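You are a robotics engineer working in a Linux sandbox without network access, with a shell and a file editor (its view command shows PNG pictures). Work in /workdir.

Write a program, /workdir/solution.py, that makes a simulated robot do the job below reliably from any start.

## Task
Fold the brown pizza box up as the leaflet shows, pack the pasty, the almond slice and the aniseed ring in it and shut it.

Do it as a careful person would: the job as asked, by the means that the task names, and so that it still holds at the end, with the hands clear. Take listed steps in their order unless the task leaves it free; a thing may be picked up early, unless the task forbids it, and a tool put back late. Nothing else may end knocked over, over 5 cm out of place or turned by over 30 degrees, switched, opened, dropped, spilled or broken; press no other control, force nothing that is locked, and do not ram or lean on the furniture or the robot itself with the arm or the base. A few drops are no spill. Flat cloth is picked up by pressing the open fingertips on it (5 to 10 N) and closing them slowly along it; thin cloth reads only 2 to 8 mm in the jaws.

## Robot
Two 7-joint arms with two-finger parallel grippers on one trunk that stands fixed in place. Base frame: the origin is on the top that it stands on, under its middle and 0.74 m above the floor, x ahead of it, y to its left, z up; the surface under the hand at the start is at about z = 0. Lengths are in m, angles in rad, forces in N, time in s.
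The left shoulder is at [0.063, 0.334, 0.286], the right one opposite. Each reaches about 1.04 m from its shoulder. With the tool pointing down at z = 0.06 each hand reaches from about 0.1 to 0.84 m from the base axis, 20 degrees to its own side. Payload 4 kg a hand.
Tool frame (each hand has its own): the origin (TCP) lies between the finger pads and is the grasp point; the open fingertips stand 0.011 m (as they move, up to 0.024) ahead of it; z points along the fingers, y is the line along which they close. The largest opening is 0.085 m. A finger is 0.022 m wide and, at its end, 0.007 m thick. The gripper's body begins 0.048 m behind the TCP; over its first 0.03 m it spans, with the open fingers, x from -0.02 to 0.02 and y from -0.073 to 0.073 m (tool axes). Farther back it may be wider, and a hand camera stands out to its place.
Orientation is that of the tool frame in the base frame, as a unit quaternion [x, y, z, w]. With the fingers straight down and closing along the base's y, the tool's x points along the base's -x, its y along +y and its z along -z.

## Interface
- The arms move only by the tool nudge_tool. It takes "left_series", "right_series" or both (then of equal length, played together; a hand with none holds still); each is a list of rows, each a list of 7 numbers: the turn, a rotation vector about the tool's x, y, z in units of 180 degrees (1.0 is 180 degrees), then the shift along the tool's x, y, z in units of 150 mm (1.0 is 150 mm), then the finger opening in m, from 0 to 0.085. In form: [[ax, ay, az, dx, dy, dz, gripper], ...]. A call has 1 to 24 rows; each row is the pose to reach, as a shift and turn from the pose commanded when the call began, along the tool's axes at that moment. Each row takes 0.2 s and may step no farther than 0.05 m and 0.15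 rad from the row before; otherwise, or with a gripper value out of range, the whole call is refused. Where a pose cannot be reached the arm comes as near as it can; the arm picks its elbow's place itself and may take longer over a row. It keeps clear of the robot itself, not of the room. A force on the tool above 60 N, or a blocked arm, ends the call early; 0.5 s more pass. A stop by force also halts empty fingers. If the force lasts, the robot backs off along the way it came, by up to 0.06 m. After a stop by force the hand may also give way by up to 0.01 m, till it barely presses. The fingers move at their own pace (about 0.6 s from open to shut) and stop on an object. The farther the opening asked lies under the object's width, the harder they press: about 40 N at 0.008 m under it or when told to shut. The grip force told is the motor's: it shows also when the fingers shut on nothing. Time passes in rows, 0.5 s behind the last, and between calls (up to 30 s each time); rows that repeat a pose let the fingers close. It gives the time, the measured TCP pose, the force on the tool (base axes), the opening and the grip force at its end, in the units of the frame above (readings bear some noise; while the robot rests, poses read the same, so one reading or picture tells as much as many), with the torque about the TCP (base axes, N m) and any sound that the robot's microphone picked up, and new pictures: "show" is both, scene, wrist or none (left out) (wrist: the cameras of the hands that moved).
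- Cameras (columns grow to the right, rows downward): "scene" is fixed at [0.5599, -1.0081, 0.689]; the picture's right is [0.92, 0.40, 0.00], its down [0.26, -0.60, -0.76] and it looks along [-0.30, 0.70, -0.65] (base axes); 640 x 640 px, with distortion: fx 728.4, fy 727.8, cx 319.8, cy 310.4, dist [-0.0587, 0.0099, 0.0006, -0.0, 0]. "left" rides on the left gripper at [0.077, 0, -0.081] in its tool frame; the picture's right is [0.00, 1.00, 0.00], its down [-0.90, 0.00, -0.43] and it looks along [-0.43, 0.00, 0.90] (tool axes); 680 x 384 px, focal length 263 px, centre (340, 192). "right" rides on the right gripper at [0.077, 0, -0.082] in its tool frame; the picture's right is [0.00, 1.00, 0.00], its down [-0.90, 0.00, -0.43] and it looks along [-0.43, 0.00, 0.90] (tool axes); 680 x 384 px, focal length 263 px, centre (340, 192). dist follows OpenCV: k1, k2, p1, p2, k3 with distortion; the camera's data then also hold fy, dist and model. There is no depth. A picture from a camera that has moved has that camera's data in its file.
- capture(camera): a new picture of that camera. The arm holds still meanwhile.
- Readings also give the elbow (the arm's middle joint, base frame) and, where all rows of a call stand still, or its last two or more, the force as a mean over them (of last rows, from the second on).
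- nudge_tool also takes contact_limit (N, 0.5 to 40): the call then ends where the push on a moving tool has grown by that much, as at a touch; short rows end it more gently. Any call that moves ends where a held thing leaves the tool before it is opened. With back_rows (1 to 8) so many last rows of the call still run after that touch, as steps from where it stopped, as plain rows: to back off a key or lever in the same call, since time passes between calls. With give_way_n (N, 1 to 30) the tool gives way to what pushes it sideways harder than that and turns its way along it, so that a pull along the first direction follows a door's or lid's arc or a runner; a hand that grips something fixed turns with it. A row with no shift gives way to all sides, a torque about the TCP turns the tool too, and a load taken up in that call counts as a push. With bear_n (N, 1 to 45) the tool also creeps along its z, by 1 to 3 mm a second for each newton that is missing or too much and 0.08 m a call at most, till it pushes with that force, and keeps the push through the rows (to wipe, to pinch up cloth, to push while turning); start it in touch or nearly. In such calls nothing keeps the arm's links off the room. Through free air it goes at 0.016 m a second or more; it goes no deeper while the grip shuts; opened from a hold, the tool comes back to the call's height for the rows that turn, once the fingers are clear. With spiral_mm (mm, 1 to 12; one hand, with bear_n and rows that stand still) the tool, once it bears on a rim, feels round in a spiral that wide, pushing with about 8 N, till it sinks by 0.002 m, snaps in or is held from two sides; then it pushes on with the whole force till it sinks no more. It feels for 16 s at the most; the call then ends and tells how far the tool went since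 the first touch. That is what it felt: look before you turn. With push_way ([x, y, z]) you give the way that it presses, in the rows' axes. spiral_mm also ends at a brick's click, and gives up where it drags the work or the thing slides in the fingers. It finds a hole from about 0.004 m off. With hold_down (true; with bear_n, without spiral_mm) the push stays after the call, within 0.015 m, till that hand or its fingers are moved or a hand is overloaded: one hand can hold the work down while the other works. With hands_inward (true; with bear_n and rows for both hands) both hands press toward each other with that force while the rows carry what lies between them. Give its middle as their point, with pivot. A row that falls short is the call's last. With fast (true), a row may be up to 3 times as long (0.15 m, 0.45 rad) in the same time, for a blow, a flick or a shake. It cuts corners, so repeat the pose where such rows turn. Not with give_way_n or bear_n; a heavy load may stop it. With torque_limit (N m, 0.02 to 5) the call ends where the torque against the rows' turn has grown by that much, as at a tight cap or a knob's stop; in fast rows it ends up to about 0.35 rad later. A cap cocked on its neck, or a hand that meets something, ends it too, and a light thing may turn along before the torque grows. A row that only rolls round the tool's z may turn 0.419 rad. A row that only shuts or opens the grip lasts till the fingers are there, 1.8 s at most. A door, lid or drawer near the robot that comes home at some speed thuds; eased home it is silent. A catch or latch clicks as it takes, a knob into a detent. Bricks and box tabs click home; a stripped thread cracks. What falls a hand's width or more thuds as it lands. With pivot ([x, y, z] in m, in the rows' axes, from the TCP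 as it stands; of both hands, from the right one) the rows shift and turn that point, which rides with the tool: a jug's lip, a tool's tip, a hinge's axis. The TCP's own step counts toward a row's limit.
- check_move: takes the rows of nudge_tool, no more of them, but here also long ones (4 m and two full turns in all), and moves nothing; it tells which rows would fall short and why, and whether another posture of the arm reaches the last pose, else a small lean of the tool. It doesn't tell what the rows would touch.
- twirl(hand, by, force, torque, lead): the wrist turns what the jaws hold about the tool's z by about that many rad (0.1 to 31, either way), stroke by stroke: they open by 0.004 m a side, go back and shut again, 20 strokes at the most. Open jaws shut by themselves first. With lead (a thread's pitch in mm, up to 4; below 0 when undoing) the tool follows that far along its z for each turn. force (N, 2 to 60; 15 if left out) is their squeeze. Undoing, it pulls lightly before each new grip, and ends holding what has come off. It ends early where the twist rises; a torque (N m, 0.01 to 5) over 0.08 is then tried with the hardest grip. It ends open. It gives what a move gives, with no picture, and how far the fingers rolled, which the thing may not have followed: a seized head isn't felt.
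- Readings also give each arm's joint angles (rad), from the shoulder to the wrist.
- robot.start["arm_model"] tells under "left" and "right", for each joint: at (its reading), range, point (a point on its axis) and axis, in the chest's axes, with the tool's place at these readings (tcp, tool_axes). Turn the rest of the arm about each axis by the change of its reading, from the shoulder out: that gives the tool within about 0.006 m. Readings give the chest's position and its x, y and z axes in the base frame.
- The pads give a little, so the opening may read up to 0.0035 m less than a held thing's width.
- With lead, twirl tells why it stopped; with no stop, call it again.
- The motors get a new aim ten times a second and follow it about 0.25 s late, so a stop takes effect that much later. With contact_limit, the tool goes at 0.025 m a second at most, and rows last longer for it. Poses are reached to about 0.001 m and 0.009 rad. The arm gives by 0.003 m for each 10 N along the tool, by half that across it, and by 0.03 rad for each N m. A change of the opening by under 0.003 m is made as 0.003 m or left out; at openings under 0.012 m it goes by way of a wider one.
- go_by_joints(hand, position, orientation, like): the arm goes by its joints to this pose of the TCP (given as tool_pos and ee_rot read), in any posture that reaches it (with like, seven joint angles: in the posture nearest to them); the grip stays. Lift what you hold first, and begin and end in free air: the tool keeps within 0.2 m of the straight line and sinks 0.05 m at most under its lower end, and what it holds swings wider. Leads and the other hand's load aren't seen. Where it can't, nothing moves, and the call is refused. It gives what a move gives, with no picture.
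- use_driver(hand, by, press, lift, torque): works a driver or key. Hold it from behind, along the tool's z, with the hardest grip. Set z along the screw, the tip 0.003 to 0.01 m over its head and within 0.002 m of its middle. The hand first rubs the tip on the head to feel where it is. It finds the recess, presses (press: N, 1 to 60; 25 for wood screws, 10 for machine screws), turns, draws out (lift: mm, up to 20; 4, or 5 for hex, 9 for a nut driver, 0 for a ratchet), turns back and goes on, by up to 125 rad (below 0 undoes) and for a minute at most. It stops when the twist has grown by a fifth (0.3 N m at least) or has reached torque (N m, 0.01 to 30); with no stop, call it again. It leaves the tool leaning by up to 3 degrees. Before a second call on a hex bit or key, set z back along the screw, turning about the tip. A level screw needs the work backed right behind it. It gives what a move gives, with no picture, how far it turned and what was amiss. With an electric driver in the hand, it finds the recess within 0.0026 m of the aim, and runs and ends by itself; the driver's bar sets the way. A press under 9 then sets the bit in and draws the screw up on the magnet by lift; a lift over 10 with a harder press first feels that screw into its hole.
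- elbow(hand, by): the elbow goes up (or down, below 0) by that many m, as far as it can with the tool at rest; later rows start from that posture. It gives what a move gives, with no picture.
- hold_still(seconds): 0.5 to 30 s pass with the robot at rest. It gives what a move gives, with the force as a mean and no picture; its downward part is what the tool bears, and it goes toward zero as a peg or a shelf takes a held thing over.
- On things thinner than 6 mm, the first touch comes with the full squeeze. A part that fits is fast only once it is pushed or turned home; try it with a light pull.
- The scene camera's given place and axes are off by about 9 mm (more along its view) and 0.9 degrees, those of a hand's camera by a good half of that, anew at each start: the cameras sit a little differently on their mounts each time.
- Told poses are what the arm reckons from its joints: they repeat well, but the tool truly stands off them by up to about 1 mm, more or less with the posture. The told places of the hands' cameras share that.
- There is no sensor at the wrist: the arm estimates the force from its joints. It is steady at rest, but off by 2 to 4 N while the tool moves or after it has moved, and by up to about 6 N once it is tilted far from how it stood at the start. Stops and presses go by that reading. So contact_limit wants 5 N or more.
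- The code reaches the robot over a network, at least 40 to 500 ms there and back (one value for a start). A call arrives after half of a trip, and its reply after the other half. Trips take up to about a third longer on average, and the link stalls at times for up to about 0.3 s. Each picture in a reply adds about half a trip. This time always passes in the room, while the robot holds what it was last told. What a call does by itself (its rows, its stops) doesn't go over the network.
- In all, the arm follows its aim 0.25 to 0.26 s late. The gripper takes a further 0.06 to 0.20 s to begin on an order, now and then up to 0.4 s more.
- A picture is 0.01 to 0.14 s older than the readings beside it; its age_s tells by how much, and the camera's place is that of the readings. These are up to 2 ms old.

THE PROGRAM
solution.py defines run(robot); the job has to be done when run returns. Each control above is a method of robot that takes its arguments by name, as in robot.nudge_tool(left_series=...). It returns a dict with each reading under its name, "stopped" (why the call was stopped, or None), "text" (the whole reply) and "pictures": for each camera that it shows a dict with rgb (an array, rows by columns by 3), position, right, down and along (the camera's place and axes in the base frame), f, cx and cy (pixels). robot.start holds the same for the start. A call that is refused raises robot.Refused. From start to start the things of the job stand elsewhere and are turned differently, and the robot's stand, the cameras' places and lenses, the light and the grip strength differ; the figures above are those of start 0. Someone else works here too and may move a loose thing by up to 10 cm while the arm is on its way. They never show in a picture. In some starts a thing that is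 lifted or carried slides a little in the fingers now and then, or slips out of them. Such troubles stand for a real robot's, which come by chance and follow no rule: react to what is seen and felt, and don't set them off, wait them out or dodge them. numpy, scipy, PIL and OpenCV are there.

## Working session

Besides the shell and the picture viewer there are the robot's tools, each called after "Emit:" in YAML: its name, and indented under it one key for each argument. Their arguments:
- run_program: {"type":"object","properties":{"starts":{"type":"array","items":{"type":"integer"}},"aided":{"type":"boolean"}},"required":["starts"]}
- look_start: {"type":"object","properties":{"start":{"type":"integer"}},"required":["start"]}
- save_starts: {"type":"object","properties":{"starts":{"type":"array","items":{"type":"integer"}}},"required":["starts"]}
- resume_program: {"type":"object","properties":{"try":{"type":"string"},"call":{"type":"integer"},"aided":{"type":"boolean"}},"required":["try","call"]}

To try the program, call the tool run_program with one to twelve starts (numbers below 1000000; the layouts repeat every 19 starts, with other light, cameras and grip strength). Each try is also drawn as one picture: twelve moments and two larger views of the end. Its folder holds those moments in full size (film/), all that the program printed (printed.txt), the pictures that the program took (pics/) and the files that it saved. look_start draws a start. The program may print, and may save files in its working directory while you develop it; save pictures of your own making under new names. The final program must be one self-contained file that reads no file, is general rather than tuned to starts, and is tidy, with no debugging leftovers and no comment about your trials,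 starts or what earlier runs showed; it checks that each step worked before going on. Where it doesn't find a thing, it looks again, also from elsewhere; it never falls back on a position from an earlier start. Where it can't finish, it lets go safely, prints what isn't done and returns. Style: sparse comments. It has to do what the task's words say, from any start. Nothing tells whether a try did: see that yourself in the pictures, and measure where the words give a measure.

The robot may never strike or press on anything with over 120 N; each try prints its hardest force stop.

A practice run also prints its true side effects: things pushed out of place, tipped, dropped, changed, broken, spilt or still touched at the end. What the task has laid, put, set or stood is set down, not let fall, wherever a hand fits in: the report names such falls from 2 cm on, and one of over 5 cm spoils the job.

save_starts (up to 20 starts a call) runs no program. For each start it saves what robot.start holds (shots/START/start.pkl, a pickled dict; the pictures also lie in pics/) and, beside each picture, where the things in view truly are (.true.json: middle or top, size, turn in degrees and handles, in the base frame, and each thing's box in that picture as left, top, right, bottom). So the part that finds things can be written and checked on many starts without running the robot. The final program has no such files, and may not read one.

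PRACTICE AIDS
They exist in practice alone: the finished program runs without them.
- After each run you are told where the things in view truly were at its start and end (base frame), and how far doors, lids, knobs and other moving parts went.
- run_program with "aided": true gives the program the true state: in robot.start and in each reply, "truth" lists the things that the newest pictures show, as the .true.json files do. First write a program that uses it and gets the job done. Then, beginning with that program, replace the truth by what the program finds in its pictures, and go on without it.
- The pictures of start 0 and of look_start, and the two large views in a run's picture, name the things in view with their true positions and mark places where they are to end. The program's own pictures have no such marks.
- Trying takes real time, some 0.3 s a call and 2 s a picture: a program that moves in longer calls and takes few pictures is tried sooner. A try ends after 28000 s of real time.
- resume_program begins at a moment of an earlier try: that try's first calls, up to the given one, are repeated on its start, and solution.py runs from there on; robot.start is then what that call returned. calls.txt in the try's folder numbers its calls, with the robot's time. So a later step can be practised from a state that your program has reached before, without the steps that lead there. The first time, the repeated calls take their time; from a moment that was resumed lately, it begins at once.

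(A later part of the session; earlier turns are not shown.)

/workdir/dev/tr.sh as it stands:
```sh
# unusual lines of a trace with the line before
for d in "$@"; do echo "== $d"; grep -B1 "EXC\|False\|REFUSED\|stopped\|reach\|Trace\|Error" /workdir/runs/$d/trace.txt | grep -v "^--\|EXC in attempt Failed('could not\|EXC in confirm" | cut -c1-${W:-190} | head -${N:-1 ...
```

View /workdir/runs/057_start30/film.png

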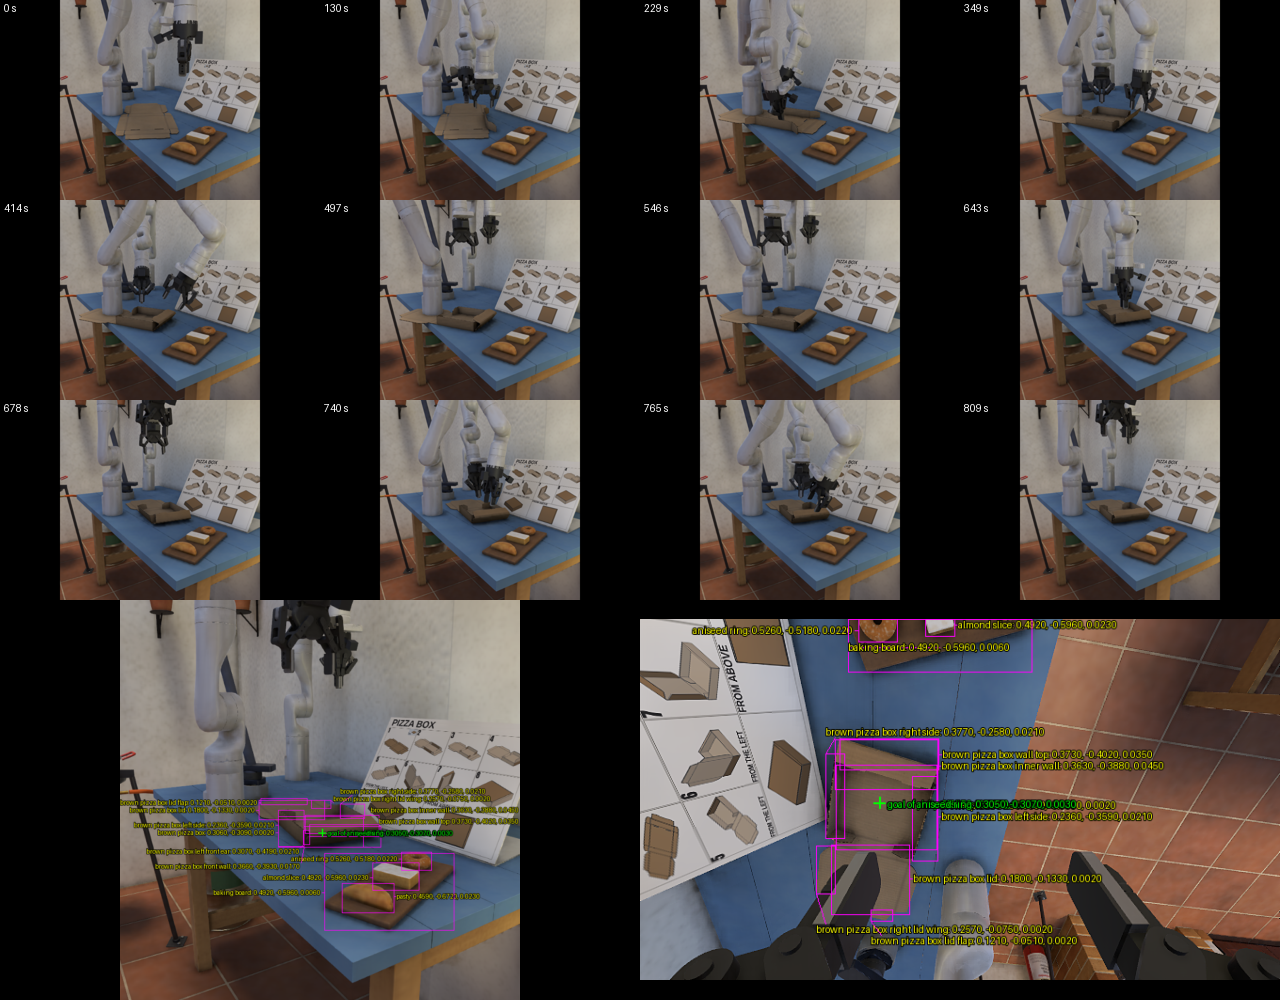

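```bash
cd /workdir; cut -c1-200 runs/057_start30/trace.txt | tail -75
```

```text
#25 91s SURVEY [ 264.2 -428.5   17.4] err[ 0.7  0.  -0.2]  board [ 490.  -594.3  -23.3] leaflet [ 569.9 -256.4  -39.6] [-2.9 -0.5 12.6  0.2 -0.4  0.2] [-4.1 -1.1  7.8  0.4 -0.5  0.2] [-4.3  7.5  6.8  
#25 91s STEP fold up the right side r:at[133.   0.] tilt13@-68 cam-91 l:at[ 0. 50.] tilt38@90 cam180 [0.4 6N] [1.2 14N] [0.6 16N] [-1.2 18N]
#47 129s     True [ 261.6 -430.3   16.6] err[ 0.6 -1.3 -0. ] rs=94(92)
#47 129s SLIDE
#60 175s     [ 246.6 -415.    76.1] err[ 1.1 -0.  -0.5] 
#60 175s STEP fold up the left side r:at[-133.  -50.] tilt5@-180 cam-90 l:at[25.  0.] tilt38@-0 cam180 [0.1 3N] [1.1 16N] [0.1 17N] [-0.5 21N]
#81 213s     True [ 246.4 -416.3   76.5] err[ 0.9 -0.8 -0.5] ls=93
#81 213s STEP turn in the right back ear l:at[133. 127.] tilt25@-45 cam-93 r:at[-25.   0.] tilt20@180 cam-90 f3
#98 242s     True [ 246.9 -416.    76.7] err[ 1.4  0.  -0.1] rbe=86
#98 242s STEP turn in the left back ear r:at[-133.  127.] tilt25@-135 cam-87 l:at[25.  0.] tilt20@-0 cam-90 f3
#114 266s     True [ 248.5 -416.    76.9] err[ 1.5 -1.5  0.4] lbe=86
#114 266s STEP turn in the right front ear r:at[ 136. -117.] tilt12@-90 cam-90 l:at[22. 25.] tilt38@30 cam-150 f2
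#132 297s     True [ 248.6 -414.2   76.5] err[ 1.6  0.3 -0.1] rfe=86(82)
#132 297s STEP turn in the left front ear r:at[-136. -121.] tilt0@-180 cam-90 l:at[22. 25.] tilt38@30 cam-150 f4
#148 321s     True [ 248.5 -415.3   76.2] err[ 1.5 -0.5 -0.3] lfe=90(84)
#148 321s STEP fold up the front wall r:at[   0. -182.] tilt5@-90 cam0 l:at[22. 25.] tilt38@30 cam-150 [0.0 7N] [2.3 12N] [0.3 14N]
#167 349s     True [ 247.8 -413.8   76.4] err[0.5 1.  0. ] fw=39
#167 349s STEP roll in the front wall r:at[   0. -178.] tilt12@-90 cam0 l:at[22. 25.] tilt38@30 cam-150 g9.2 g9.2
#186 380s     False [ 253.1 -416.5   76.4] err[ 5.1 -1.3 -0.1] fw=61(52) wt=90(52) iw=90(63)
#186 380s   look right 400
#191 390s     False [ 248.5 -414.    76.3] err[ 0.5  1.2 -0.2] fw=50(52) wt=90(52) iw=90(63)
#191 390s   EXC in attempt Failed('could not roll in the front wall')
#195 392s STEP roll in the front wall r:at[   0. -161.] tilt15@-90 cam180 l:at[22. 25.] tilt38@30 cam30 g9.2 g9.2
#213 436s     False [ 258.  -418.3   75.8] err[ 9.  -2.8 -0.7] fw=70(52) wt=90(52) iw=90(65)
#213 436s   look right 400
#218 450s     False [ 249.5 -415.8   76.4] err[ 0.5 -0.3 -0.2] fw=51 wt=90(52) iw=90(65)
#218 450s   EXC in attempt Failed('could not roll in the front wall')
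#222 452s STEP roll in the front wall r:at[   0. -161.] tilt15@-90 cam180 l:at[22. 25.] tilt38@30 cam-150
#233 474s   ! stopped in row 24 (right hand): the held thing left the tool; the commanded pose is now the measured one g9.2 g9.2
#240 486s     False [ 252.1 -416.1   76.5] err[ 0.1 -0.1 -0.1] fw=53 wt=90(43) iw=90(67)
#240 486s   look right 400
#245 496s     False [ 253.2 -416.5   76.7] err[ 1.2 -0.5 -0. ] fw=51 wt=90(43) iw=90(67)
#245 496s   EXC in attempt Failed('could not roll in the front wall')
#249 498s STEP roll in the front wall r:at[   0. -161.] tilt18@-124 cam177 l:at[25.  0.] tilt38@-0 cam180 g9.2 g9.2
#267 533s     False [ 254.4 -416.8   76.8] err[1.4 0.2 0.2] fw=56(52) wt=90(43) iw=90(67)
#267 533s   look right 400
#272 544s     False [ 254.2 -417.5   76.8] err[ 1.2 -0.5  0.1] fw=50(52) wt=90(43) iw=90(67)
#272 544s   EXC in attempt Failed('could not roll in the front wall')
#276 546s STEP roll in the front wall r:at[   0. -161.] tilt15@-90 cam0 l:at[22. 25.] tilt38@30 cam30 g9.2 g9.2
#294 589s     False [ 260.6 -419.    76.7] err[ 6.1 -2.  -0.2] fw=62(52) wt=90(40) iw=90(68)
#294 589s   look right 400
#299 604s     False [ 255.9 -416.3   76.9] err[1.4 0.7 0. ] fw=49(52) wt=90(40) iw=90(68)
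#299 604s   EXC in attempt Failed('could not roll in the front wall')
#303 606s SLIDE
#316 642s     [ 313.3 -316.1   35.5] err[ 7.8 -7.8  0. ] fw=37(17) wt=90(30) iw=90(61) rfe=90(82) ls=90(75) lfe=90(70)
#316 642s STEP roll in the front wall r:at[   0. -161.] tilt18@-124 cam-3 l:at[-12.  43.] tilt20@120 cam-150
#322 650s   look right 400
#327 663s   look left 400
#332 678s   EXC in measure Failed('the box is not in sight')
#332 678s   EXC in attempt Failed('the box is not in sight')
#336 704s STEP roll in the front wall r:at[   0. -160.] tilt18@-56 cam3 l:at[ 0. 50.] tilt20@90 cam-90 g12.6 g9.2 g9.2
#356 740s     False [ 307.6 -309.5   35.4] err[ 2.1 -1.  -0.2] fw=53 wt=90(40) iw=90(68)
#356 740s   look right 400
#361 749s     False [ 306.8 -307.5   35.6] err[ 1.3  1.  -0.1] fw=30(52) wt=90(40) iw=90(68)
#361 749s   EXC in attempt Failed('could not roll in the front wall')
#365 750s STEP roll in the front wall r:at[   0. -163.] tilt18@-56 cam-177 l:at[13. 43.] tilt20@60 cam-120 g9.2 g9.2
#383 790s     False [ 306.1 -308.7   35.6] err[ 0.1 -0.2 -0.1] fw=53 wt=90(40) iw=90(68)
#383 790s   look right 400
#388 798s     False [ 306.9 -308.9   35.8] err[ 0.8 -0.5  0.1] fw=29 wt=90(40) iw=90(68)
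#388 798s   EXC in attempt Failed('could not roll in the front wall')
```

```bash
cd /workdir; cat src/40_moves.py; cat src/45_steps.py
```

```text
# ---------------------------------------------------------------- moves, in the box's frame

Way = namedtuple('Way', 'pose gap force at pause check', defaults=[np.zeros(3), np.zeros(3), 0, None])
Move = namedtuple('Move', 'ways merit')
EASY = 24


def touch(at, axes, gap=0, spot=(0, 0), force=(0, 0, 0), pause=0):
    """A waypoint: a spot of the fingertips is at a point and pushes there with a force."""
    at = np.array(at, float)
    pose = pose_of(at - axes @ [*spot, tip_length(gap)], axes)
    return Way(pose, gap, np.array(force, float), at, pause)


def felt(way):
    """The waypoints that follow are shifted to where this touch truly is."""
    return way._replace(check='touch')


def enforced(way):
    """The waypoints that follow make up for what the hand falls short here."""
    return way._replace(check='place')


def squeezed(way):
    """The fingers shut here for as long as the card gives, and have to press it flat."""
    return way._replace(check='grip', gap=0)


def unhindered(way):
    """The move has failed if anything holds the hand back here."""
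    return way._replace(check='free')


def moved(way, frame):
    return way._replace(pose=frame @ way.pose, force=frame[:3, :3] @ way.force,
                        at=carried(frame, way.at[None])[0])


def corner(axes, toward, thickness=7):
    """The spot of the shut fingers that stands out farthest in a direction."""
    return np.sign(np.round(toward @ axes[:, :2], 3)) * [11, thickness]


def pad(axes, side, distance):
    """The lowest spot of a fingertip at a distance from the hand's middle."""
    return corner(axes, -Z)[0], np.sign(side @ axes[:, 1]) * distance


def hold(at, axes, force):
    spot, clear = corner(axes, -Z), 9 + 0.4 * max(0, at[1] - 110)
    return ([touch((*at, z), axes, 0, spot) for z in (max(75, clear + 25), clear, 9)]
            + [touch((*at, 2.5), axes, 0, spot, part * force) for part in (0, 0.3, 0.65, 1)])


def holds(middle, spread, force):
    return [Move(hold(middle + spread * ray(toward), down(toward + roll, tilt, toward), force), EASY)
            for toward in range(0, 360, 30) for tilt in (20, 38) for roll in (180, 0, 90, -90)]


def edge_finger(name, gap, along, roll, lean):
    """Makes the waypoints of an open finger's pad from its distance to a crease and its height."""
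    outward = PANELS[name].outward
    heading = np.degrees(np.arctan2(outward[1], outward[0]))
    hinge = PANELS[name].hinge + along * abs(np.cross(Z, outward))

    def finger(where, force=(0, 0), tilt=5, pause=0):
        axes = down(heading + roll, tilt, heading) @ turn(Y, lean)
        return touch(hinge + where[0] * outward + where[1] * Z, axes, gap, pad(axes, outward, gap / 2),
                     force[0] * outward + force[1] * Z, pause)

    return finger


def lift_edge(finger, width, push, top, clear=65):
    """Lifts a flat panel by pressing on its edge, so that it stays off the table."""
    def lifting(angle, pause=0):
        force = -push * ray(angle) + min(210, 16 * angle) / width * ray(angle + 90)
        return finger(width * ray(angle) + (0, 0.3), force, pause=pause)

    return [finger((width + 10, clear)), finger((width + 8, 8)), felt(finger((width + 7, 0), (0, -7))),
            finger((width + 6, 0), (0, -1)), finger((width + 1, 0), (0, -1)), finger((width, 0), (-7, -1)),
            *[felt(finger((width, 0), (-push, 0)))] * 2,
            *(lifting(top * part) for part in (0.08, 0.2, 0.35, 0.5, 0.67, 0.83)), lifting(top, 1)]


def crease(name, width, along, roll, lean, top, last_push, pause):
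    """Lifts a panel and bends it past upright, since it springs back."""
    finger = edge_finger(name, 60, along, roll, lean)
    clear = 105 if PANELS[name].parent == 'lid' else 65

    def pushing(angle):
        return finger((width * cos(angle) + 1.4 * sin(angle), max(0.5, width * (sin(angle) - 0.25))),
                      (-7.5, 0))

    def bending(angle, push, pause=0):
        return finger((width - 8) * ray(angle) + 1.4 * ray(angle - 90) + (0, 1.4),
                      push * ray(angle + 90), 0, pause)

    return [*lift_edge(finger, width, 18, 50, clear),
            finger((width, 21)), finger((width + 9, 10)), finger((width + 7, 0.5)),
            *map(pushing, (15, 30, 44, 56, 70, 85)),
            *(bending(angle, 8.5) for angle in range(95, top - 10, 13)),
            bending(top - 6, (8.5 + last_push) / 2), enforced(bending(top, last_push)),
            bending(top, last_push, pause), bending(top - 15, 4), bending(min(110, top - 20), 2),
            finger((20, 28), tilt=0), finger((20, clear), tilt=0)]


def creases(name, width, spots, *bend):
    return [Move(crease(name, width, along, roll, lean, *bend), EASY - 0.7 * abs(lean))
            for lean in (0, 12, -12, 24, -24) for along in spots for roll in (90, -90)]


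def tuck_ear(side, end, axes):
    """The shut fingers swing an ear of an upright side inward."""
    fingers = np.array([(x, y, -z) for z in range(0, 36, 5) for x in (-11, 11)
                        for y in np.array([-1, 1]) * min(12, 7 + z / 2)]) @ axes.T
    height = 10 - fingers[:, 2].min()
    fingers = fingers[fingers[:, 2] + height < 36]

    def swung(angle, outside=0, above=0, pause=0):
        along = np.array([-side * sin(angle), end * cos(angle), 0])
        ahead = np.array([-side * cos(angle), -end * sin(angle), 0])
        leading = special.softmax(fingers @ ahead / 2) @ fingers
        at = (side * (HALF_WIDTH + outside), end * 88.2, height + above) + (33 - leading @ along) * along
        return touch(at - (1.4 + (fingers @ ahead).max()) * ahead, axes, pause=pause)

    return [swung(0, 36, 50), swung(0, 36), *map(swung, range(0, 150, 21)), unhindered(swung(150)),
            swung(150, pause=4.5), swung(110), swung(80), swung(70, 0, 50)]


def ear_tucks(side, end):
    """An ear that is pushed at its top digs in below, so the wrist had better not lead."""
    leans = [(0, 0)] + [(tilt, toward) for tilt in (12, 25) for toward in range(0, 360, 45)]
    return [Move(tuck_ear(side, end, down(roll, tilt, toward)),
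                 EASY - 0.25 * tilt - 9 * (tilt * ray(toward) @ (2 * side, end) < 0))
            for tilt, toward in leans for roll in (90, -90, 0, 180)]


def front_point(wall, roll, length):
    """A point on the outside of the inner wall, as distance to the front and height."""
    rim = min(max(roll / 2, roll - 11), np.interp(roll, [150, 180], [97, 90]))
    return ((HALF_DEPTH, 1.4) + WALL * ray(wall) + RIM * ray(wall + rim)
            + length * ray(wall + roll) + 1.4 * ray(wall + roll - 90))


def raise_front(roll, lean):
    """Creases the rim a little, to get a pad behind the edge, and by that pushes the front wall up."""
    finger, width = edge_finger('rim', 45, 0, roll, lean), RIM + 35

    def pushing(wall, rim, pause=0):
        x, z = WALL * ray(wall) + width * ray(wall + rim)
        return finger((x - WALL, max(0.5, z - 10)), (-4, 0), pause=pause)

    return [*lift_edge(finger, width, 15, 48),
            finger((width, 22)), finger((width + 9, 10)), finger((width + 7, 0.5)),
            *(pushing(*folds) for folds in ((0, 14), (3, 24), (6, 35), (11, 44), (22, 46), (34, 46),
                                            (46, 44), (58, 42), (68, 40, 1))),
            finger((10, 50)), finger((35, 45)), finger((55, 70))]


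def roll_front(wall, roll, camera_side, lean):
    """Stands the raised front wall up and rolls the inner wall over the ears, down to its slots."""
    def finger(where, distance, gap, tilt, force=(0, 0), pause=0):
        axes = down(camera_side, tilt, -90) @ turn(Y, lean)
        return touch((0, -where[0], where[1]), axes, gap, pad(axes, Y, distance),
                     (0, -force[0], force[1]), pause)

    def knuckle(where, gap=0, force=(0, 0)):
        return finger(where, gap / 2 + 7, gap, np.interp(roll, [55, 90], [12, -14]), force)

    def pinching(roll):
        where, tilt = front_point(90, roll, 23.5), np.interp(roll, [110, 180], [15, 0])
        gap = (np.interp(roll, [68, 103], [103, 93]) - where[0]) / cos(tilt)
        return finger(where, gap / 2, gap, tilt, (0, -7 * sin(roll)))

    def cupping(wall, gap=70, push=3, back=0):
        where = (HALF_DEPTH, 1.4) + 34 * ray(wall) + 1.4 * ray(wall - 90) + back * ray(60)
        return finger(where, -gap / 2, gap, 30, push * ray(wall + 90))

    def astride(height, gap, push=0, pause=0):
        return finger((93, height), -gap / 2, gap, 0, (0, -push), pause)

    arc, bent = np.linspace(wall - 25, 90, 7), max(55, roll)
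    if roll < 80:
        ways = [knuckle((178, 75)), knuckle((176, front_point(arc[0], roll, 22)[1])),
                *(knuckle(front_point(angle, roll, 22), 0, 3 * ray(angle + 110)) for angle in arc),
                *(knuckle(front_point(92, bent, 28), gap, 5 * ray(182 + bent)) for gap in range(0, 37, 4))]
    else:
        ways = [cupping(arc[0], push=0, back=75), cupping(arc[0], push=0), *map(cupping, arc[1:]),
                *(cupping(92, gap) for gap in (62, 54, 48, 42, 36))]
    return [*ways, *(pinching(angle) for angle in (68, 80, 90, 100, 110, 125, 140, 150) if angle > bent),
            astride(14, 24, 5, 0.2), astride(11, 28, 7, 0.4), astride(4.5, 28, 13, 0.6), astride(5, 24, 4),
            squeezed(astride(5, 15, pause=2)), finger((87, 6), 0, 30, 0, pause=0.6),
            finger((98, 8), 0, 60, 0, pause=0.6), finger((98, 80), 0, 60, 0)]


def press_rim(axes):
    """Pushes the rolled wall down until its tabs click into the floor."""
    spot = corner(axes, -Z) / 2
    return [touch((0, -86.5, z), axes, 0, spot, -push * Z, pause) for z, push, pause in (
        (75, 0, 0), (46, 0, 0), (41, 5, 0.5), (41, 12, 0.3), (41, 22, 0.3), (41, 35, 4),
        (41, 15, 0), (41, 0, 0), (100, 0, 0))]


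def lid_point(wall, lid, length, inward=0):
    """A point of the lid, at a length from its crease and some way toward its inner face."""
    return np.array([0, *((HALF_DEPTH, 1.4) + WALL * ray(wall) + length * ray(wall + lid)
                          + inward * ray(wall + lid + 90))])


def prise_lid(along, roll, lean):
    """Lifts the flat lid by its edge, so that it stays far enough up for the fingers."""
    finger, width = edge_finger('lid', 50, along, roll, lean), LID + FLAP
    return [*lift_edge(finger, width, 10, 42),
            *(finger(width * ray(angle), -push * ray(angle)) for angle, push in ((34, 9), (26, 7), (18, 5))),
            finger((width + 8, 55)), finger((width + 8, 110))]


def raise_lid(wall, lid, end, camera_side, lean, pause):
    """Stands the lid up by its end, then pushes the back wall upright from behind."""
    def tilted(tilt):
        return turn(X, -tilt) @ turn(Y, lean) @ down(camera_side)

    def lifting(wall, lid, push=0, beyond=0, above=0):
        axes = tilted(np.interp(wall + lid, [30, 80], [20, 44]))
        under = np.interp(wall + lid, [20, 55], [22, 38]) * axes[:, 2]
        at = lid_point(wall, lid, end, -1.4) + under + (0, beyond, above)
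        return touch(at, axes, 0, corner(axes, -Y, 12), (0, *-push * ray(wall + lid)))

    def behind(wall, lid, length, push=0, pause=0):
        axes = tilted(44)
        return touch(lid_point(wall, lid, length, -1.4), axes, 0, corner(axes, -Y),
                     (0, *push * ray(wall + 100)), pause)

    return [lifting(wall, lid, 0, 20, 50), lifting(wall, lid, 0, 20), lifting(wall, lid, 2),
            *(lifting(*folds) for folds in np.linspace((wall, lid, 3), (12, 62, 0), 8)[1:]),
            behind(8, 77, end - 42), behind(6, 79, 90), behind(8, 72, 25),
            behind(20, 66, 22, 3), behind(35, 58, 20, 5), behind(50, 52, 20, 5), behind(65, 48, 20, 5),
            behind(78, 46, 20, 5), behind(93, 44, 20, 6, pause),
            behind(70, 40, 20), behind(50, 35, 20), behind(30, 30, 20), behind(10, 35, 50),
            touch((0, 270, 150), tilted(25))]


def lay_back(wall, lid, axes):
    """Presses the raised lid down to the table again."""
    def pressing(part, length=178, above=1.4, pause=0):
        return touch(lid_point(wall * part, lid * part, length, above), axes, 0, corner(axes, Y),
                     pause=pause)

    return [pressing(1, 240, 25), pressing(1, 178, 25), *map(pressing, (1, 0.8, 0.6, 0.4, 0.2)),
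            pressing(0.1, pause=2), pressing(0.3), pressing(0.3, 178, 60)]


def carry_lid(side, wall, lid, wing, camera_side, tilt):
    """One hand's half of bringing the lid forward with its wings pressed in."""
    def on_wing(wall, lid, wing, push=0, outside=0, above=0):
        axes = (turn(X, tilt + np.interp(wall + lid, [95, 122], [0, 30])) @ turn(Y, 16 * side)
                @ down(camera_side))
        at = lid_point(wall, lid, 141, 24 * sin(wing)) + (side * (83.4 + 28 * cos(wing) + outside), 0, above)
        return touch(at, axes, 0, corner(axes, -side * X), -side * push * X)

    return [on_wing(wall, lid, wing, 0, 25, 60), on_wing(wall, lid, wing, 0, 20),
            *(on_wing(wall, lid, *tuck) for tuck in np.linspace((wing, 0), (92, 7), 6)),
            *(on_wing(*folds, 92, 7) for folds in np.linspace((wall, lid), (58, 37), 5)[1:]),
            *(on_wing(*folds, 92, 7) for folds in ((67, 42), (76, 46), (83, 50), (90, 55), (90, 60))),
            on_wing(90, 60, 90, 4), on_wing(90, 60, 85, 0, 3), on_wing(90, 60, 85, 0, 25, 20)]


def press_lid(axes):
    def pressing(lid, push=0, pause=0):
        return touch(lid_point(90, lid, 128, -1.4), axes, 0, corner(axes, -Z), -push * Z, pause)

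    return [touch((0, -5, 165), axes), *map(pressing, (55, 65, 75, 82)), pressing(90, 2),
            pressing(90, 10, 7), pressing(90), pressing(80), touch((0, -30, 150), axes)]


def carry_food(start, via, end, twist, lean, level, width, gap):
    """Down to a pastry, easing any close neighbour aside, and low over the wall; in the base frame."""
    def hand(at, height, gap=width, pause=0):
        return touch((*at[:2], height + 11 * sin(abs(lean))), down(at[2]) @ turn(Y, lean), gap, pause=pause)

    via, end = np.r_[via[:2], start[2] + 0.7 * twist], np.r_[end[:2], start[2] + twist]
    clear, spread = max(gap, width + 12), hand(start, level + 15, min(85, width + 30), 0.4)
    return [hand(start, 75, gap), hand(start, level + 28, gap), hand(start, level + 15, gap),
            spread, spread._replace(gap=clear), hand(start, level + 3)._replace(gap=clear),
            *(hand(at, 51) for at in [*np.linspace(start, via, 9), *np.linspace(via, end, 4)[1:]]),
            hand(end, CARD + 4), hand(end, 75)]


def grip_wall(at, axes):
    spot = corner(axes, -Z)[0], 0
    return [touch((*at, 70), axes, 24, spot), touch((*at, 16), axes, 24, spot)]


# ---------------------------------------------------------------- the leaflet's steps

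# One hand makes one of the moves, the other one of the helps. The box passes through the stages,
# and afterwards the sums of the named folds have to lie in the wanted ranges.
Step = namedtuple('Step', 'name moves helps stages wanted clicks', defaults=[0])
SIDES = {1: 'right', -1: 'left'}
HINGED_LID = ('back wall', 'lid')
FLAT_LID = dict.fromkeys(HINGED_LID, 0)
WINGS = [('right wing',), ('left wing',)]
FRONT = ('front wall', 'rim', 'inner wall')
SPRINGY = [HINGED_LID, ('flap',), *WINGS, FRONT[:1]]
ROLLED = dict.fromkeys([*FRONT, 'right front ear', 'left front ear', 'right side', 'left side'], 90)


def floor_holds(*force):
    return holds((0, 0), (25, 50), np.array(force, float))


def lid_holds(*force):
    return holds((0, 215), (35, 40), np.array(force, float))


def fold_side(side, folds):
    name, ears = SIDES[side] + ' side', {f'{SIDES[side]} {end} ear': -35 for end in ('front', 'back')}
    return Step('fold up the ' + name, creases(name, 36.5, (0, -25, 25, -50, 50), 153, 18, 7),
                floor_holds(11 * side, 0, -43), [folds | {name: 45}, folds | {name: 90} | ears],
                {(name,): (80, 120)})


def fold_ear(side, end, folds):
    name = SIDES[side] + (' back ear' if end > 0 else ' front ear')
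    return Step('turn in the ' + name, ear_tucks(side, end), floor_holds(0, 0, -22),
                [folds | {name: 86}], {(name,): (55, 180)})


def lift_front(folds):
    moves = [Move(raise_front(roll, lean), EASY - 0.7 * abs(lean))
             for lean in (0, 12, -12, 24, -24) for roll in (90, -90)]
    return Step('fold up the front wall', moves, floor_holds(0, -9, -43),
                [folds | dict(zip(FRONT, (38, 12, 9)))], {FRONT[:1]: (22, 95)})


def fold_front(folds):
    roll = np.clip(folds['rim'] + folds['inner wall'] + 10, 30, 90)
    moves = [Move(roll_front(min(folds['front wall'], 50), roll, camera_side, lean), EASY - abs(lean))
             for lean in (0, 10, -10, 18, -18) for camera_side in (0, 180)]
    return Step('roll in the front wall', moves, floor_holds(0, -3, -35),
                [folds | dict(zip(FRONT, (48, 58, 22))), folds | ROLLED], {FRONT[:1]: (78, 110)})


def lock_front(folds):
    moves = [Move(press_rim(down(camera_side) @ turn(Y, lean)), EASY - abs(lean) / 2)
             for lean in (0, 15, -15, 30, -30) for camera_side in (0, 180)]
    return Step('click the tabs home', moves, floor_holds(0, 0, -15), [folds | ROLLED], {}, clicks=2)


def loosen_lid(folds):
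    moves = [Move(prise_lid(along, roll, lean), EASY - 0.7 * abs(lean))
             for lean in (0, 12, -12, 24, -24) for along in (0, 35, -35) for roll in (90, -90)]
    return Step('lift the lid off the table', moves, floor_holds(0, 5, -38),
                [folds | {'lid': 45}, folds | {'back wall': 1, 'lid': 15}], {HINGED_LID: (9, 90)})


def fold_back_wall(folds):
    last = folds.get('flap', 0) > 45
    moves = [Move(raise_lid(folds['back wall'], folds['lid'], LID + (1.4 if last else FLAP),
                            camera_side, lean, 7 if last else 1), EASY - abs(lean) / 4)
             for lean in (0, 25, -25) for camera_side in (0, 180, 90)]
    stages = [folds | dict(zip(HINGED_LID, angles)) for angles in ((0, 30), (0, 60), (90, 45), (38, 35))]
    return Step('fold up the back wall', moves, floor_holds(0, 0, -25), stages,
                {('back wall',): (22, 90), HINGED_LID: (50, 110)})


def lay_lid_back(folds):
    moves = [Move(lay_back(folds['back wall'], folds['lid'], turn(X, -tilt) @ turn(Y, lean) @ down(roll)),
                  EASY) for tilt in (0, 20) for lean in (0, 25, -25) for roll in (0, 180, -90)]
    return Step('lay the lid back', moves, floor_holds(0, 0, -25),
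                [folds, folds | FLAT_LID, folds | {'back wall': 4, 'lid': 14}], {HINGED_LID: (0, 28)})


def fold_wing(side, folds):
    name = SIDES[side] + ' wing'
    return Step('crease the ' + name, creases(name, 28.5, (265, 228, 190), 100, 9, 0.5),
                lid_holds(11 * side, 0, -43), [folds | FLAT_LID, folds | {name: 53}], {(name,): (30, 110)})


def fold_flap(folds):
    return Step('fold in the flap', creases('flap', FLAP, (0, -35, 35), 160, 9, 6), lid_holds(0, 9, -43),
                [folds | FLAT_LID, folds | {'flap': 45}, folds | {'flap': 94}], {('flap',): (80, 120)})


def lower_lid(folds):
    moves, helps = ([Move(carry_lid(side, folds['back wall'], folds['lid'], folds[name + ' wing'],
                                    camera_side, tilt), EASY - abs(tilt + 15) / 8)
                     for tilt in (-15, 0, -30, 15, -45, 28, -60) for camera_side in (0, 180)]
                    for side, name in SIDES.items())
    stages = [folds | {'back wall': 60, 'lid': 40},
              folds | {'back wall': 82, 'lid': 69, 'right wing': 87, 'left wing': 87}]
    return Step('lead the wings into the box', moves, helps, stages,
                {HINGED_LID: (132, 190)} | dict.fromkeys(WINGS, (70, 120)))


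def shut_lid(folds):
    leans = [(0, 0)] + [(tilt, toward) for tilt in (18, 35) for toward in range(0, 181, 45)]
    moves = [Move(press_lid(down(roll, tilt, toward)), EASY - tilt / 10)
             for tilt, toward in leans for roll in (0, 90, 180, -90)]
    return Step('press the lid shut', moves, [], [folds | {'back wall': 90, 'lid': 91}],
                {HINGED_LID: (176, 190)})


# The steps within a list may be taken in any order.
FOLDING = [[partial(fold_side, side) for side in SIDES],
           [partial(fold_ear, side, end) for end in (1, -1) for side in SIDES],
           [lift_front], [fold_front], [lock_front], [loosen_lid], [fold_back_wall], [lay_lid_back],
           [partial(fold_wing, side) for side in SIDES] + [fold_flap], [fold_back_wall]]
SHUTTING = [[lower_lid], [shut_lid]]
```

```bash
cd /workdir; cat dev/lg.py; OMP_NUM_THREADS=1 timeout 100 python dev/lg.py 057_start30 148 213 a | cut -c1-230
```

```text
import sys,pickle,glob,numpy as np
np.set_printoptions(precision=1,suppress=True,linewidth=220)
d=glob.glob(f'/workdir/runs/{sys.argv[1]}*')[0]
log,snaps=pickle.load(open(d+'/log.pkl','rb'))
a,b=int(sys.argv[2]),int(sys.argv[3])
for r in log:
    if a<=r['n']<=b and 'left_tool_pos' in r and r['call']!='capture':
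        sn=[s for s in snaps if s['n']<r['n']]; p=np.array(sn[-1]['place']) if sn else np.zeros(3)
        c,s=np.cos(np.radians(p[2])),np.sin(np.radians(p[2])); R=np.array([[c,-s,0],[s,c,0],[0,0,1]])
        o=f"#{r['n']} {r['t']:.0f} {r['call'][:5]} "
        for h in('left','right'):
            if h+'_series' in r['kw'] or r['kw'].get('hand')==h or len(sys.argv)>4:
                o+=f" {h[0]}{len(r['kw'].get(h+'_series',[]))}:{(np.array(r[h+'_tool_pos'])*1e3-p*[1,1,0])@R} F{np.array(r[h+'_ft_force'])@R} g{r[h+'_finger_gap']*1e3:.0f}/{r[h+'_finger_force']:.0f}"
                if len(sys.argv)>4 and sys.argv[4]=='q': o+=str(np.round(r[h+'_joint angles'],2).tolist())
        print(o,(r['stopped'] or '')[:60])
#149 328 go_by  l0:[ 26.9  28.1 100.3] F[ 0.9 -0.6  2.2] g0/34 r0:[   0.4 -161.2   88.1] F[-0.6 -0.9 -0.9] g0/35 
#150 329 nudge  l0:[ 26.9  28.1 100.3] F[ 1.  -0.6  2.2] g0/35 r1:[   0.4 -161.2   89.2] F[-0.8 -0.8 -1.3] g46/0 
#151 330 go_by  l0:[ 26.9  28.1 100.3] F[ 1.  -0.8  2.2] g0/34 r0:[   0.4 -161.2   89.2] F[-0.8 -0.8 -1.3] g46/0 
#155 333 nudge  l4:[26.9 27.9 35. ] F[ 2.4 -0.9  2.6] g0/34 r0:[  -1.  -161.    89.2] F[-0.8 -0.9 -1.3] g46/0 
#158 335 nudge  l5:[27.4 27.8 28.1] F[ 2.5  5.  34. ] g0/33 r0:[  -1.  -161.    89.5] F[-0.8 -0.8 -1.3] g46/0 
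#159 336 nudge  l0:[27.4 27.8 28.1] F[ 2.1  4.8 33.9] g0/33 r4:[   0.4 -158.3   23.7] F[ 0.3 -1.1  6.8] g46/1 
#160 338 nudge  l0:[27.5 27.7 28.1] F[ 2.5  4.8 33.8] g0/32 r4:[  -0.  -149.    24.1] F[  1.3 -11.7  -0.2] g47/7 
#161 338 nudge  l0:[27.4 27.8 28.1] F[ 2.3  4.8 33.8] g0/33 r1:[  -0.1 -148.6   24.2] F[  0.6 -14.4  -1.3] g47/8 
#162 344 nudge  l0:[27.4 27.9 28.1] F[ 2.3  5.  33.6] g0/32 r24:[  0.1 -67.1  89. ] F[ 0.4 -1.   0.3] g46/1 
#163 346 nudge  l0:[27.4 27.9 28.1] F[ 2.2  5.  33.9] g0/33 r10:[  -0.1 -161.7   94.5] F[-0.5  1.4 -2. ] g46/0 
#164 349 nudge  l9:[ 27.5  28.4 100.4] F[ 2.5 -2.5  3.2] g0/34 r0:[  -0.1 -161.3   94. ] F[-0.5  1.4 -2. ] g46/0 
#168 353 nudge  l0:[ 26.8  27.2 100.5] F[ 2.6 -2.3  3.2] g0/35 r1:[  -0.2 -162.5   94.1] F[-0.3  1.5 -2. ] g0/34 
#169 355 go_by  l0:[ 26.9  27.  100.5] F[ 2.8 -2.2  3.2] g0/34 r0:[  -0.3 -189.8   97.5] F[ 0.3  1.1 -0.8] g0/35 
#170 356 go_by  l0:[ 27.3  28.7 100.5] F[ 2.5 -1.9  2.4] g0/35 r0:[  -0.3 -189.4   97.5] F[ 0.2  1.2 -0.7] g0/35 
#174 359 nudge  l4:[27.3 28.4 34.5] F[ 1.7 -1.2  3.2] g0/34 r0:[   0.6 -189.1   97.5] F[ 0.2  1.1 -0.8] g0/34 
#177 361 nudge  l5:[27.3 27.9 28. ] F[ 3.   2.7 32.5] g0/32 r0:[   0.6 -189.2   97.8] F[ 0.2  1.2 -0.9] g0/34 
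#178 366 nudge  l0:[27.3 27.9 28. ] F[ 3.5  2.6 32.7] g0/33 r24:[ -0.1 -83.   53.9] F[ 2.2 -0.6  3.5] g34/1 
#179 371 nudge  l0:[27.2 27.9 28. ] F[ 3.3  2.7 32.9] g0/33 r24:[  0.1 -87.5  28.9] F[-0.4 -2.1 -7.4] g9/32 
#180 372 nudge  l0:[27.2 27.9 28. ] F[ 2.7  2.2 32.2] g0/33 r1:[  0.1 -87.5  28.9] F[-0.4 -2.  -6.3] g9/33 
#181 375 nudge  l0:[27.2 27.9 28. ] F[ 2.9  2.5 32.5] g0/33 r11:[  0.1 -87.5  28.9] F[-0.5 -2.  -6.5] g9/32 
#182 378 nudge  l0:[27.1 27.4 28. ] F[ 2.6  2.2 32. ] g0/33 r11:[ -0.3 -98.1  99.3] F[ 1.9  0.7 -2. ] g60/0 
#183 380 nudge  l9:[ 27.6  28.1 100.2] F[ 2.3 -1.2  2.6] g0/35 r0:[ -0.3 -98.2  99.4] F[ 1.6  0.6 -1.7] g60/0 
#187 386 go_by  l0:[480.4 100.1 369.9] F[0.3 0.2 0.6] g0/35 r0:[  0.6 -92.8  99.4] F[ 1.6  0.6 -1.7] g60/0 
#188 389 go_by  l0:[480.7 100.1 369.9] F[0.4 0.1 0.8] g0/34 r0:[-19.7  40.6 301.6] F[ 0.6  0.1 -1.4] g60/0 
#189 390 nudge  l0:[480.7 100.1 369.9] F[ 0.4 -0.   0.8] g0/34 r1:[-19.8  40.6 301.4] F[ 0.7  0.2 -1.3] g85/0 
#192 392 nudge  l1:[479.1  95.6 369.9] F[0.4 0.1 0.7] g0/35 r1:[-21.2  35.6 301.4] F[ 0.8  0.1 -1.3] g85/0 
#196 395 nudge  l0:[479.   96.  369.9] F[ 0.4 -0.1  0.9] g0/35 r1:[-21.4  35.2 301.3] F[ 0.8  0.1 -1.3] g70/0 
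#197 405 go_by  l0:[479.   96.  369.9] F[ 0.4 -0.3  1. ] g0/34 r0:[  -0.1 -138.2  110.8] F[ 0.1  0.8 -0.6] g70/0 
#198 413 go_by  l0:[ 26.9  28.1 100.7] F[ 2.5 -1.7  2.7] g0/34 r0:[  -0.1 -138.2  111. ] F[ 0.1  0.8 -0.6] g70/0 
#202 416 nudge  l4:[27.1 28.2 35.5] F[ 2.  -1.6  3.7] g0/34 r0:[   1.7 -133.8  111. ] F[ 0.1  0.8 -0.6] g70/0 
#205 418 nudge  l5:[27.1 27.9 28.2] F[ 3.3  4.  32.1] g0/33 r0:[   1.7 -133.8  111.3] F[ 0.2  1.  -0.4] g70/0 
#206 423 nudge  l0:[27.  27.8 28.2] F[ 3.3  3.7 33. ] g0/33 r24:[  0.4 -80.2  36.1] F[-1.1  2.2 -1.4] g25/1 
#207 428 nudge  l0:[27.  26.8 28.3] F[ 3.3  2.8 33. ] g0/33 r19:[  0.1 -84.4  27.7] F[ 1.   1.8 -4.5] g9/43 
#208 430 nudge  l0:[27.  26.6 28. ] F[ 2.1  1.8 32. ] g0/33 r11:[ -0.1 -85.   27.8] F[-0.   1.4 -6.2] g9/43 
#209 433 nudge  l0:[26.9 26.6 28. ] F[ 2.4  1.3 32.1] g0/33 r11:[ -0.5 -97.7  99.5] F[ 0.3  1.8 -1.2] g60/0 
#210 436 nudge  l9:[ 27.2  28.3 100.7] F[ 0.9 -1.3  2.9] g0/34 r0:[ -0.3 -98.1  98.7] F[ 0.3  1.8 -1. ] g60/0 
```

```bash
cd /workdir; cat src/70_rig.py; N=12 W=170 sh dev/tr.sh 057_start10 057_start17 057_start22 057_start29 057_start36 057_start35 057_start28 057_start24 057_start25 057_start31 057_start32
```

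```text
# ---------------------------------------------------------------- the robot

TABLE_TOP = Solid(pose_of(-500 * Z, np.eye(3)), (3000, 3000, 500))


class Rig:
    """Moves the arms and takes the pictures."""

    def __init__(self, robot):
        self.robot = robot
        self.arms = [Arm(name, robot.start) for name in ('left', 'right')]
        self.mounts = {camera: np.zeros(6) for camera in ('left', 'right', 'scene')}
        self.clicks = 0

    def other(self, arm):
        return self.arms[arm is self.arms[0]]

    def views(self, *cameras):
        places = {arm.name: {'position': (arm.pose @ [*CAMERA, 1])[:3] / 1000} for arm in self.arms}
        solids = ROBOT_BODY + [solid for arm in self.arms for solid in arm.solids]
        return [View(camera, self.robot.capture(camera=camera)['pictures'][camera] | places.get(camera, {}),
                     self.mounts, solids) for camera in cameras or self.mounts]

    def note(self, reply):
        self.clicks += sum(line.count('click') for line in re.findall('heard:.*', reply['text']))
        for arm in self.arms:
            arm.read(reply)
            if reply['stopped'] or arm.name + ' hand out of reach' in reply['text']:
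                arm.aim = arm.pose
        return reply

    def play(self, tracks, frame=np.eye(4), stride=30, carrying=False, **options):
        """Takes one or both arms through waypoints, which are given in a frame."""
        now = {arm: (arm.aim, arm.gap) for arm in self.arms}
        rows = []
        for ways in zip(*tracks.values()):
            legs = {}
            for arm, way in zip(tracks, ways):
                way = moved(way, frame)
                start, end = now[arm][0], arm.loaded(way.pose, way.force, way.at)
                twist = Rotation.from_matrix(start[:3, :3].T @ end[:3, :3]).as_rotvec()
                legs[arm] = start, (end - start)[:3, 3], twist, way.gap
            count = 1 + int(max(max(norm(shift) / stride, norm(twist) / 0.12) for _, shift, twist, _ in legs.values()))
            for part in np.arange(1, count + 1) / count:
                for arm, (start, shift, twist, gap) in legs.items():
                    axes = start[:3, :3] @ Rotation.from_rotvec(part * twist).as_matrix()
                    now = now | {arm: (pose_of(start[:3, 3] + part * shift, axes), gap)}
                rows.append(now)
            rows += [now] * round(5 * ways[0].pause)
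        while rows:
            batch, rows = rows[:24], rows[24:]
            reply = self.send(batch, [arm for arm in self.arms if arm in tracks or arm.aim is not now[arm][0]], options)
            if 'held thing left' in (reply['stopped'] or ''):
                if carrying:
                    raise Failed('a pastry slipped from the fingers')
                rows = batch[int(re.search(r'row (\d+)', reply['stopped'])[1]) - 1:] + rows
            elif reply['stopped'] or 'out of reach' in reply['text']:
                raise Failed(reply['stopped'] or re.search('.*out of reach.*', reply['text'])[0])

    def feel_through(self, arm, ways, frame):
        while ways:
            count = next((i + 1 for i, way in enumerate(ways) if way.check), len(ways))
            self.play({arm: ways[:count]}, frame)
            way, ways = moved(ways[count - 1], frame), ways[count:]
            if way.check == 'grip':
                opening = np.inf
                while arm.opening < opening - 0.5:
                    opening = arm.opening
                    self.play({arm: [way]})
                if arm.opening > 5 * CARD:
                    raise Failed('the card has jammed')
            elif way.check == 'free':
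                if norm(arm.force) > 14:
                    raise Failed('the card has jammed')
            elif way.check:
                along = way.force / norm(way.force)
                farther = ((arm.pose @ np.linalg.inv(way.pose) @ [*way.at, 1])[:3] - way.at) @ along
                frame = shifted(frame, np.clip(farther if way.check == 'touch' else -farther, -5, 5) * along)

    def send(self, rows, arms, options):
        series = {}
        for arm in arms:
            changes = np.linalg.inv(arm.aim) @ [row[arm][0] for row in rows]
            series[arm.name + '_series'] = np.c_[
                Rotation.from_matrix(changes[:, :3, :3]).as_rotvec() / np.pi, changes[:, :3, 3] / 150,
                [np.clip(row[arm][1], 0, 85) / 1000 for row in rows]].tolist()
        reply = self.robot.nudge_tool(**series, **options)
        for arm in arms:
            arm.aim, arm.gap = rows[-1][arm]
        return self.note(reply)

    def nudge(self, arm, by=(0, 0, 0), gap=None, **options):
        way = Way(shifted(arm.aim, by), arm.gap if gap is None else gap)
        self.play({arm: [way]}, **options)

    def let_go(self):
        """Takes the load off both hands, frees the fingers and lifts them."""
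        self.play({arm: [Way(arm.pose, arm.gap)] for arm in self.arms})
        for arm in sorted(self.arms, key=lambda arm: -arm.pose[2, 3]):
            if arm.opening > 1.5 and arm.squeeze > 1:
                self.nudge(arm, gap=min(85, arm.opening + 12))
            if arm.pose[2, 3] < 100:
                self.nudge(arm, (100 - arm.pose[2, 3]) * Z)

    def grip_gently(self, arm, width):
        """Shuts the fingers bit by bit, each time from a wider gap, till they just hold."""
        for gap in np.arange(width + 0.3, width - 8, -0.35):
            self.play({arm: [Way(arm.aim, gap + 5), Way(arm.aim, gap, pause=0.6)]})
            if arm.squeeze > 2.7:
                return
        raise Failed('there is nothing between the fingers')

    def swing(self, arm, joints):
        pose = arm.links(joints)[2]
        reply = self.robot.go_by_joints(
            hand=arm.name, position=(pose[:3, 3] / 1000).tolist(), like=(joints * arm.signs).tolist(),
            orientation=Rotation.from_matrix(pose[:3, :3]).as_quat().tolist())
        arm.aim = pose
        if self.note(reply)['stopped']:
            raise Failed(reply['stopped'])

    def travel(self, part, solids):
        """Takes an arm to the start of its part if a way is free, and tells whether it did."""
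        arm, other, gap = part.arm, self.other(part.arm), part.ways[0].gap
        if gap < arm.gap:
            self.nudge(arm, gap=gap)
        if arm.opening > arm.gap + 2 and arm.squeeze > 2:
            self.nudge(arm, gap=85)
            self.nudge(arm, 50 * Z)
        route = plan_route(arm, part.joints[0], arm.gap, solids + [TABLE_TOP], other.balls(other.joints, other.gap))
        if route is None:
            return False
        try:
            for target in route:
                if abs(arm.links(target)[2] - arm.aim).max() > 0.02 or abs(target - arm.joints).max() > 0.25:
                    self.swing(arm, target)
        except self.robot.Refused:
            return False
        if gap != arm.gap:
            self.nudge(arm, gap=gap)
        return True

    def bring(self, parts, solids):
        """Takes arms to the starts of their parts; one that has none waits out of the way."""
        busy = {part.arm: part for part in parts}
        goals = {arm: plan_rest(arm, parts, solids) for arm in self.arms if arm not in busy} | busy
        waiting = list(goals)
        for attempt in range(5):
            waiting = [arm for arm in waiting if not self.travel(goals[arm], solids)]
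            if not waiting:
                return
            if attempt:
                stuck, other = waiting = [waiting[0], self.other(waiting[0])]
                passage = goals[stuck]._replace(joints=np.linspace(stuck.joints, goals[stuck].joints[0], 9))
                self.travel(plan_rest(other, [passage], solids), solids)
        raise Failed('the arms find no free way')


== 057_start10
#407 936s     [ 197.  -119.4 -272.6] err[-0.2  0.4 -0.1]  pas1.75e[ 0.6 -2.8]
#424 979s   ! stopped in row 5 (left hand): the held thing left the tool; the commanded pose is now the measured one
#427 984s   ! stopped in row 5 (left hand): the held thing left the tool; the commanded pose is now the measured one
#459 1058s   look right 290 alm2.00e[-0.4 -1.4] ani1.50e[-1.8 -9.3] ani1.61e[-0.8 -1.4] ani1.50e[ 1.2 -1.9]
#474 1100s   ! stopped in row 5 (left hand): the held thing left the tool; the commanded pose is now the measured one
#482 1115s   look right 290 ani1.87e[-0.9 -0.7]
#485 1122s     False [ 197.  -119.4 -272.6] err[-0.2  0.4 -0.1] bw=45 lid=32(30) rw=54 lw=55(51)
== 057_start17
#413 944s     [ 195.  -233.    17.8] err[-0.  -0.  -0.5]  pas1.67e[0.1 0.9]
#427 978s   ! stopped in row 5 (right hand): the held thing left the tool; the commanded pose is now the measured one
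#428 979s   ! stopped in row 1 (right hand): the held thing left the tool; the commanded pose is now the measured one
#429 980s   ! stopped in row 1 (right hand): the held thing left the tool; the commanded pose is now the measured one
#431 984s   ! stopped in row 5 (right hand): the held thing left the tool; the commanded pose is now the measured one
#441 1002s   look right 290 alm2.00e[0.2 0.3] ani1.88e[-0.3  0.4] alm1.68e[ 1.2 -3.5]
#453 1037s   ! stopped in row 5 (right hand): the held thing left the tool; the commanded pose is now the measured one
#455 1040s   ! stopped in row 5 (right hand): the held thing left the tool; the commanded pose is now the measured one
#457 1044s    grip 36.2 3.3
#459 1046s   ! stopped in row 1 (right hand): the held thing left the tool; the commanded pose is now the measured one
#459 1046s   EXC in carry Failed('a pastry slipped from the fingers')
#464 1048s   look right 290 alm2.00e[-0.1  0.2] ani1.83e[-0.   0.7] alm1.59e[ 0.2 -4. ]
== 057_start22
#165 409s STEP roll in the front wall r:at[   0. -178.] tilt12@-90 cam0 l:at[22. 25.] tilt38@30 cam30 g35.2 g34.8
#186 455s     False [ 273.8 -459.4   69.4] err[-2.7  2.4  0.1] fw=44(50) iw=19(10) lfe=102(86)
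#186 455s   look right 400
#191 472s     False [ 276.3 -460.4   69.3] err[-0.2  1.4  0.1] fw=47 iw=22(10) lfe=102(86)
#195 476s STEP roll in the front wall r:at[   0. -161.] tilt15@-90 cam180 l:at[22. 25.] tilt38@30 cam-150 g53.2 g52.8
#216 525s     False [ 273.2 -461.9   69.4] err[-3.3 -0.1  0.1] fw=46(52) iw=25(32) lfe=102(87)
#216 525s   look right 400
#221 538s     False [ 277.6 -460.9   69.3] err[1.1 0.9 0. ] fw=52 wt=68(56) iw=25(32)
#458 1076s   look right 290 ani1.93e[-1.5 -0.8]
#461 1081s     False [ 352.4 -537.5    9.7] err[ 1.7  0.8 -0. ] bw=47 lid=27 rw=54 lw=55
== 057_start29
#404 957s     [197.  -28.7 375. ] err[-0.5  0.1  0.1]  pas1.76e[-0.6 -0.8]
#420 998s   ! stopped in row 5 (left hand): the held thing left the tool; the commanded pose is now the measured one
#457 1086s   look right 290 ani1.86e[-1.   0.4] ani1.65e[ 2.2 -0.8]
#474 1135s   ! stopped in row 5 (left hand): the held thing left the tool; the commanded pose is now the measured one
#480 1146s   look right 290 ani1.93e[-2.7 -0.1]
#483 1156s     False [197.  -28.7 375. ] err[-0.5  0.1  0.1] bw=47(45) lid=26(28) rw=50(54) lw=54(51)
#504 1215s     pre [198.7 -88.  357.7] err[-0.4  0.4  0.1] bw=46 lid=27 rw=53 lw=53(51)
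#509 1224s     False [198.5 -89.2 359.2] err[0.2 0.3 1. ] bw=87 lid=114(63) flap=76(91) rw=67(86) lw=114(86)
== 057_start36
#474 1124s   look right 290 ani1.80e[-2.5 -0.3]
#477 1134s     False [ 195.2 -225.3  378.2] err[ 0.2  1.7 -0.2] bw=44 lid=34(28) rw=54(51) lw=54
== 057_start35
#551 1165s   look right 290 ani1.81e[-1.3 -2.2]
#554 1168s     False [ 222.8 -300.4   31.2] err[ 1.5 -0.7 -0. ] bw=41(44) lid=27(24) rw=51 lw=44(52)
== 057_start28
#295 590s STEP fold in the flap l:at[-35. 342.] tilt13@158 cam-179 r:at[ -0. 175.] tilt38@-90 cam-90 [0.1 8N] [2.4 16N] [0.2 19N] [2.7 6N]
#315 626s     False [ 42.  145.7  82.3] err[-1.5  1.2  0.1] flap=135(93)
#479 1109s   look left 290 ani1.83e[-0.3  0.6]
#483 1122s     False [  9.8 160.3 100.2] err[-1.7  0.3 -0. ] bw=47 lid=25(28) flap=135(92) rw=51 lw=51
== 057_start24
#424 924s   look right 290 ani1.94e[ 0.3 -0.6]
#427 928s     False [ 350.1 -302.6   60.9] err[0.1 0.9 0.6] bw=46 lid=31(29) rw=45(52) lw=54
== 057_start25
#333 761s   look right 290 pas1.71e[ 1.4 -1.3] alm2.00e[-0.2  0.4] ani1.84e[-0.2  0.6] pas1.77e[-0.8 -1.5]
#348 808s   ! stopped in row 5 (right hand): the held thing left the tool; the commanded pose is now the measured one
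#382 885s   look right 290 ani1.93e[0.7 1.2] ani1.63e[-2.5 -0. ]
#400 940s   ! stopped in row 5 (right hand): the held thing left the tool; the commanded pose is now the measured one
#402 944s   ! stopped in row 5 (right hand): the held thing left the tool; the commanded pose is now the measured one
#405 948s   ! stopped in row 2 (right hand): the held thing left the tool; the commanded pose is now the measured one
#406 950s   ! stopped in row 2 (right hand): the held thing left the tool; the commanded pose is now the measured one
#412 961s   look right 290 ani1.98e[-0.7 -0.1]
#415 966s     False [ 264.1 -491.1   -0.4] err[-0.6  0.4  0.1] bw=45(47) lid=35(29) rw=50(52) lw=51
== 057_start31
#391 793s   look right 290 ani1.90e[-0.1  0.3]
#394 796s     False [ 314.4 -331.8   18.8] err[-0.1  1.2 -0. ] bw=46 lid=29(26) rw=53 lw=53
== 057_start32
#421 895s   look right 290 ani1.80e[ 0.5 -3.2] ani1.64e[0.5 1. ]
#436 940s   ! stopped in row 5 (right hand): the held thing left the tool; the commanded pose is now the measured one
#442 951s   look right 290 ani1.93e[-2.3 -1.7]
#445 954s     False [ 351.2 -358.3   49.2] err[-1.3 -0.6 -0.1] bw=43(47) lid=36(30) rw=49(53) lw=59(54)
```

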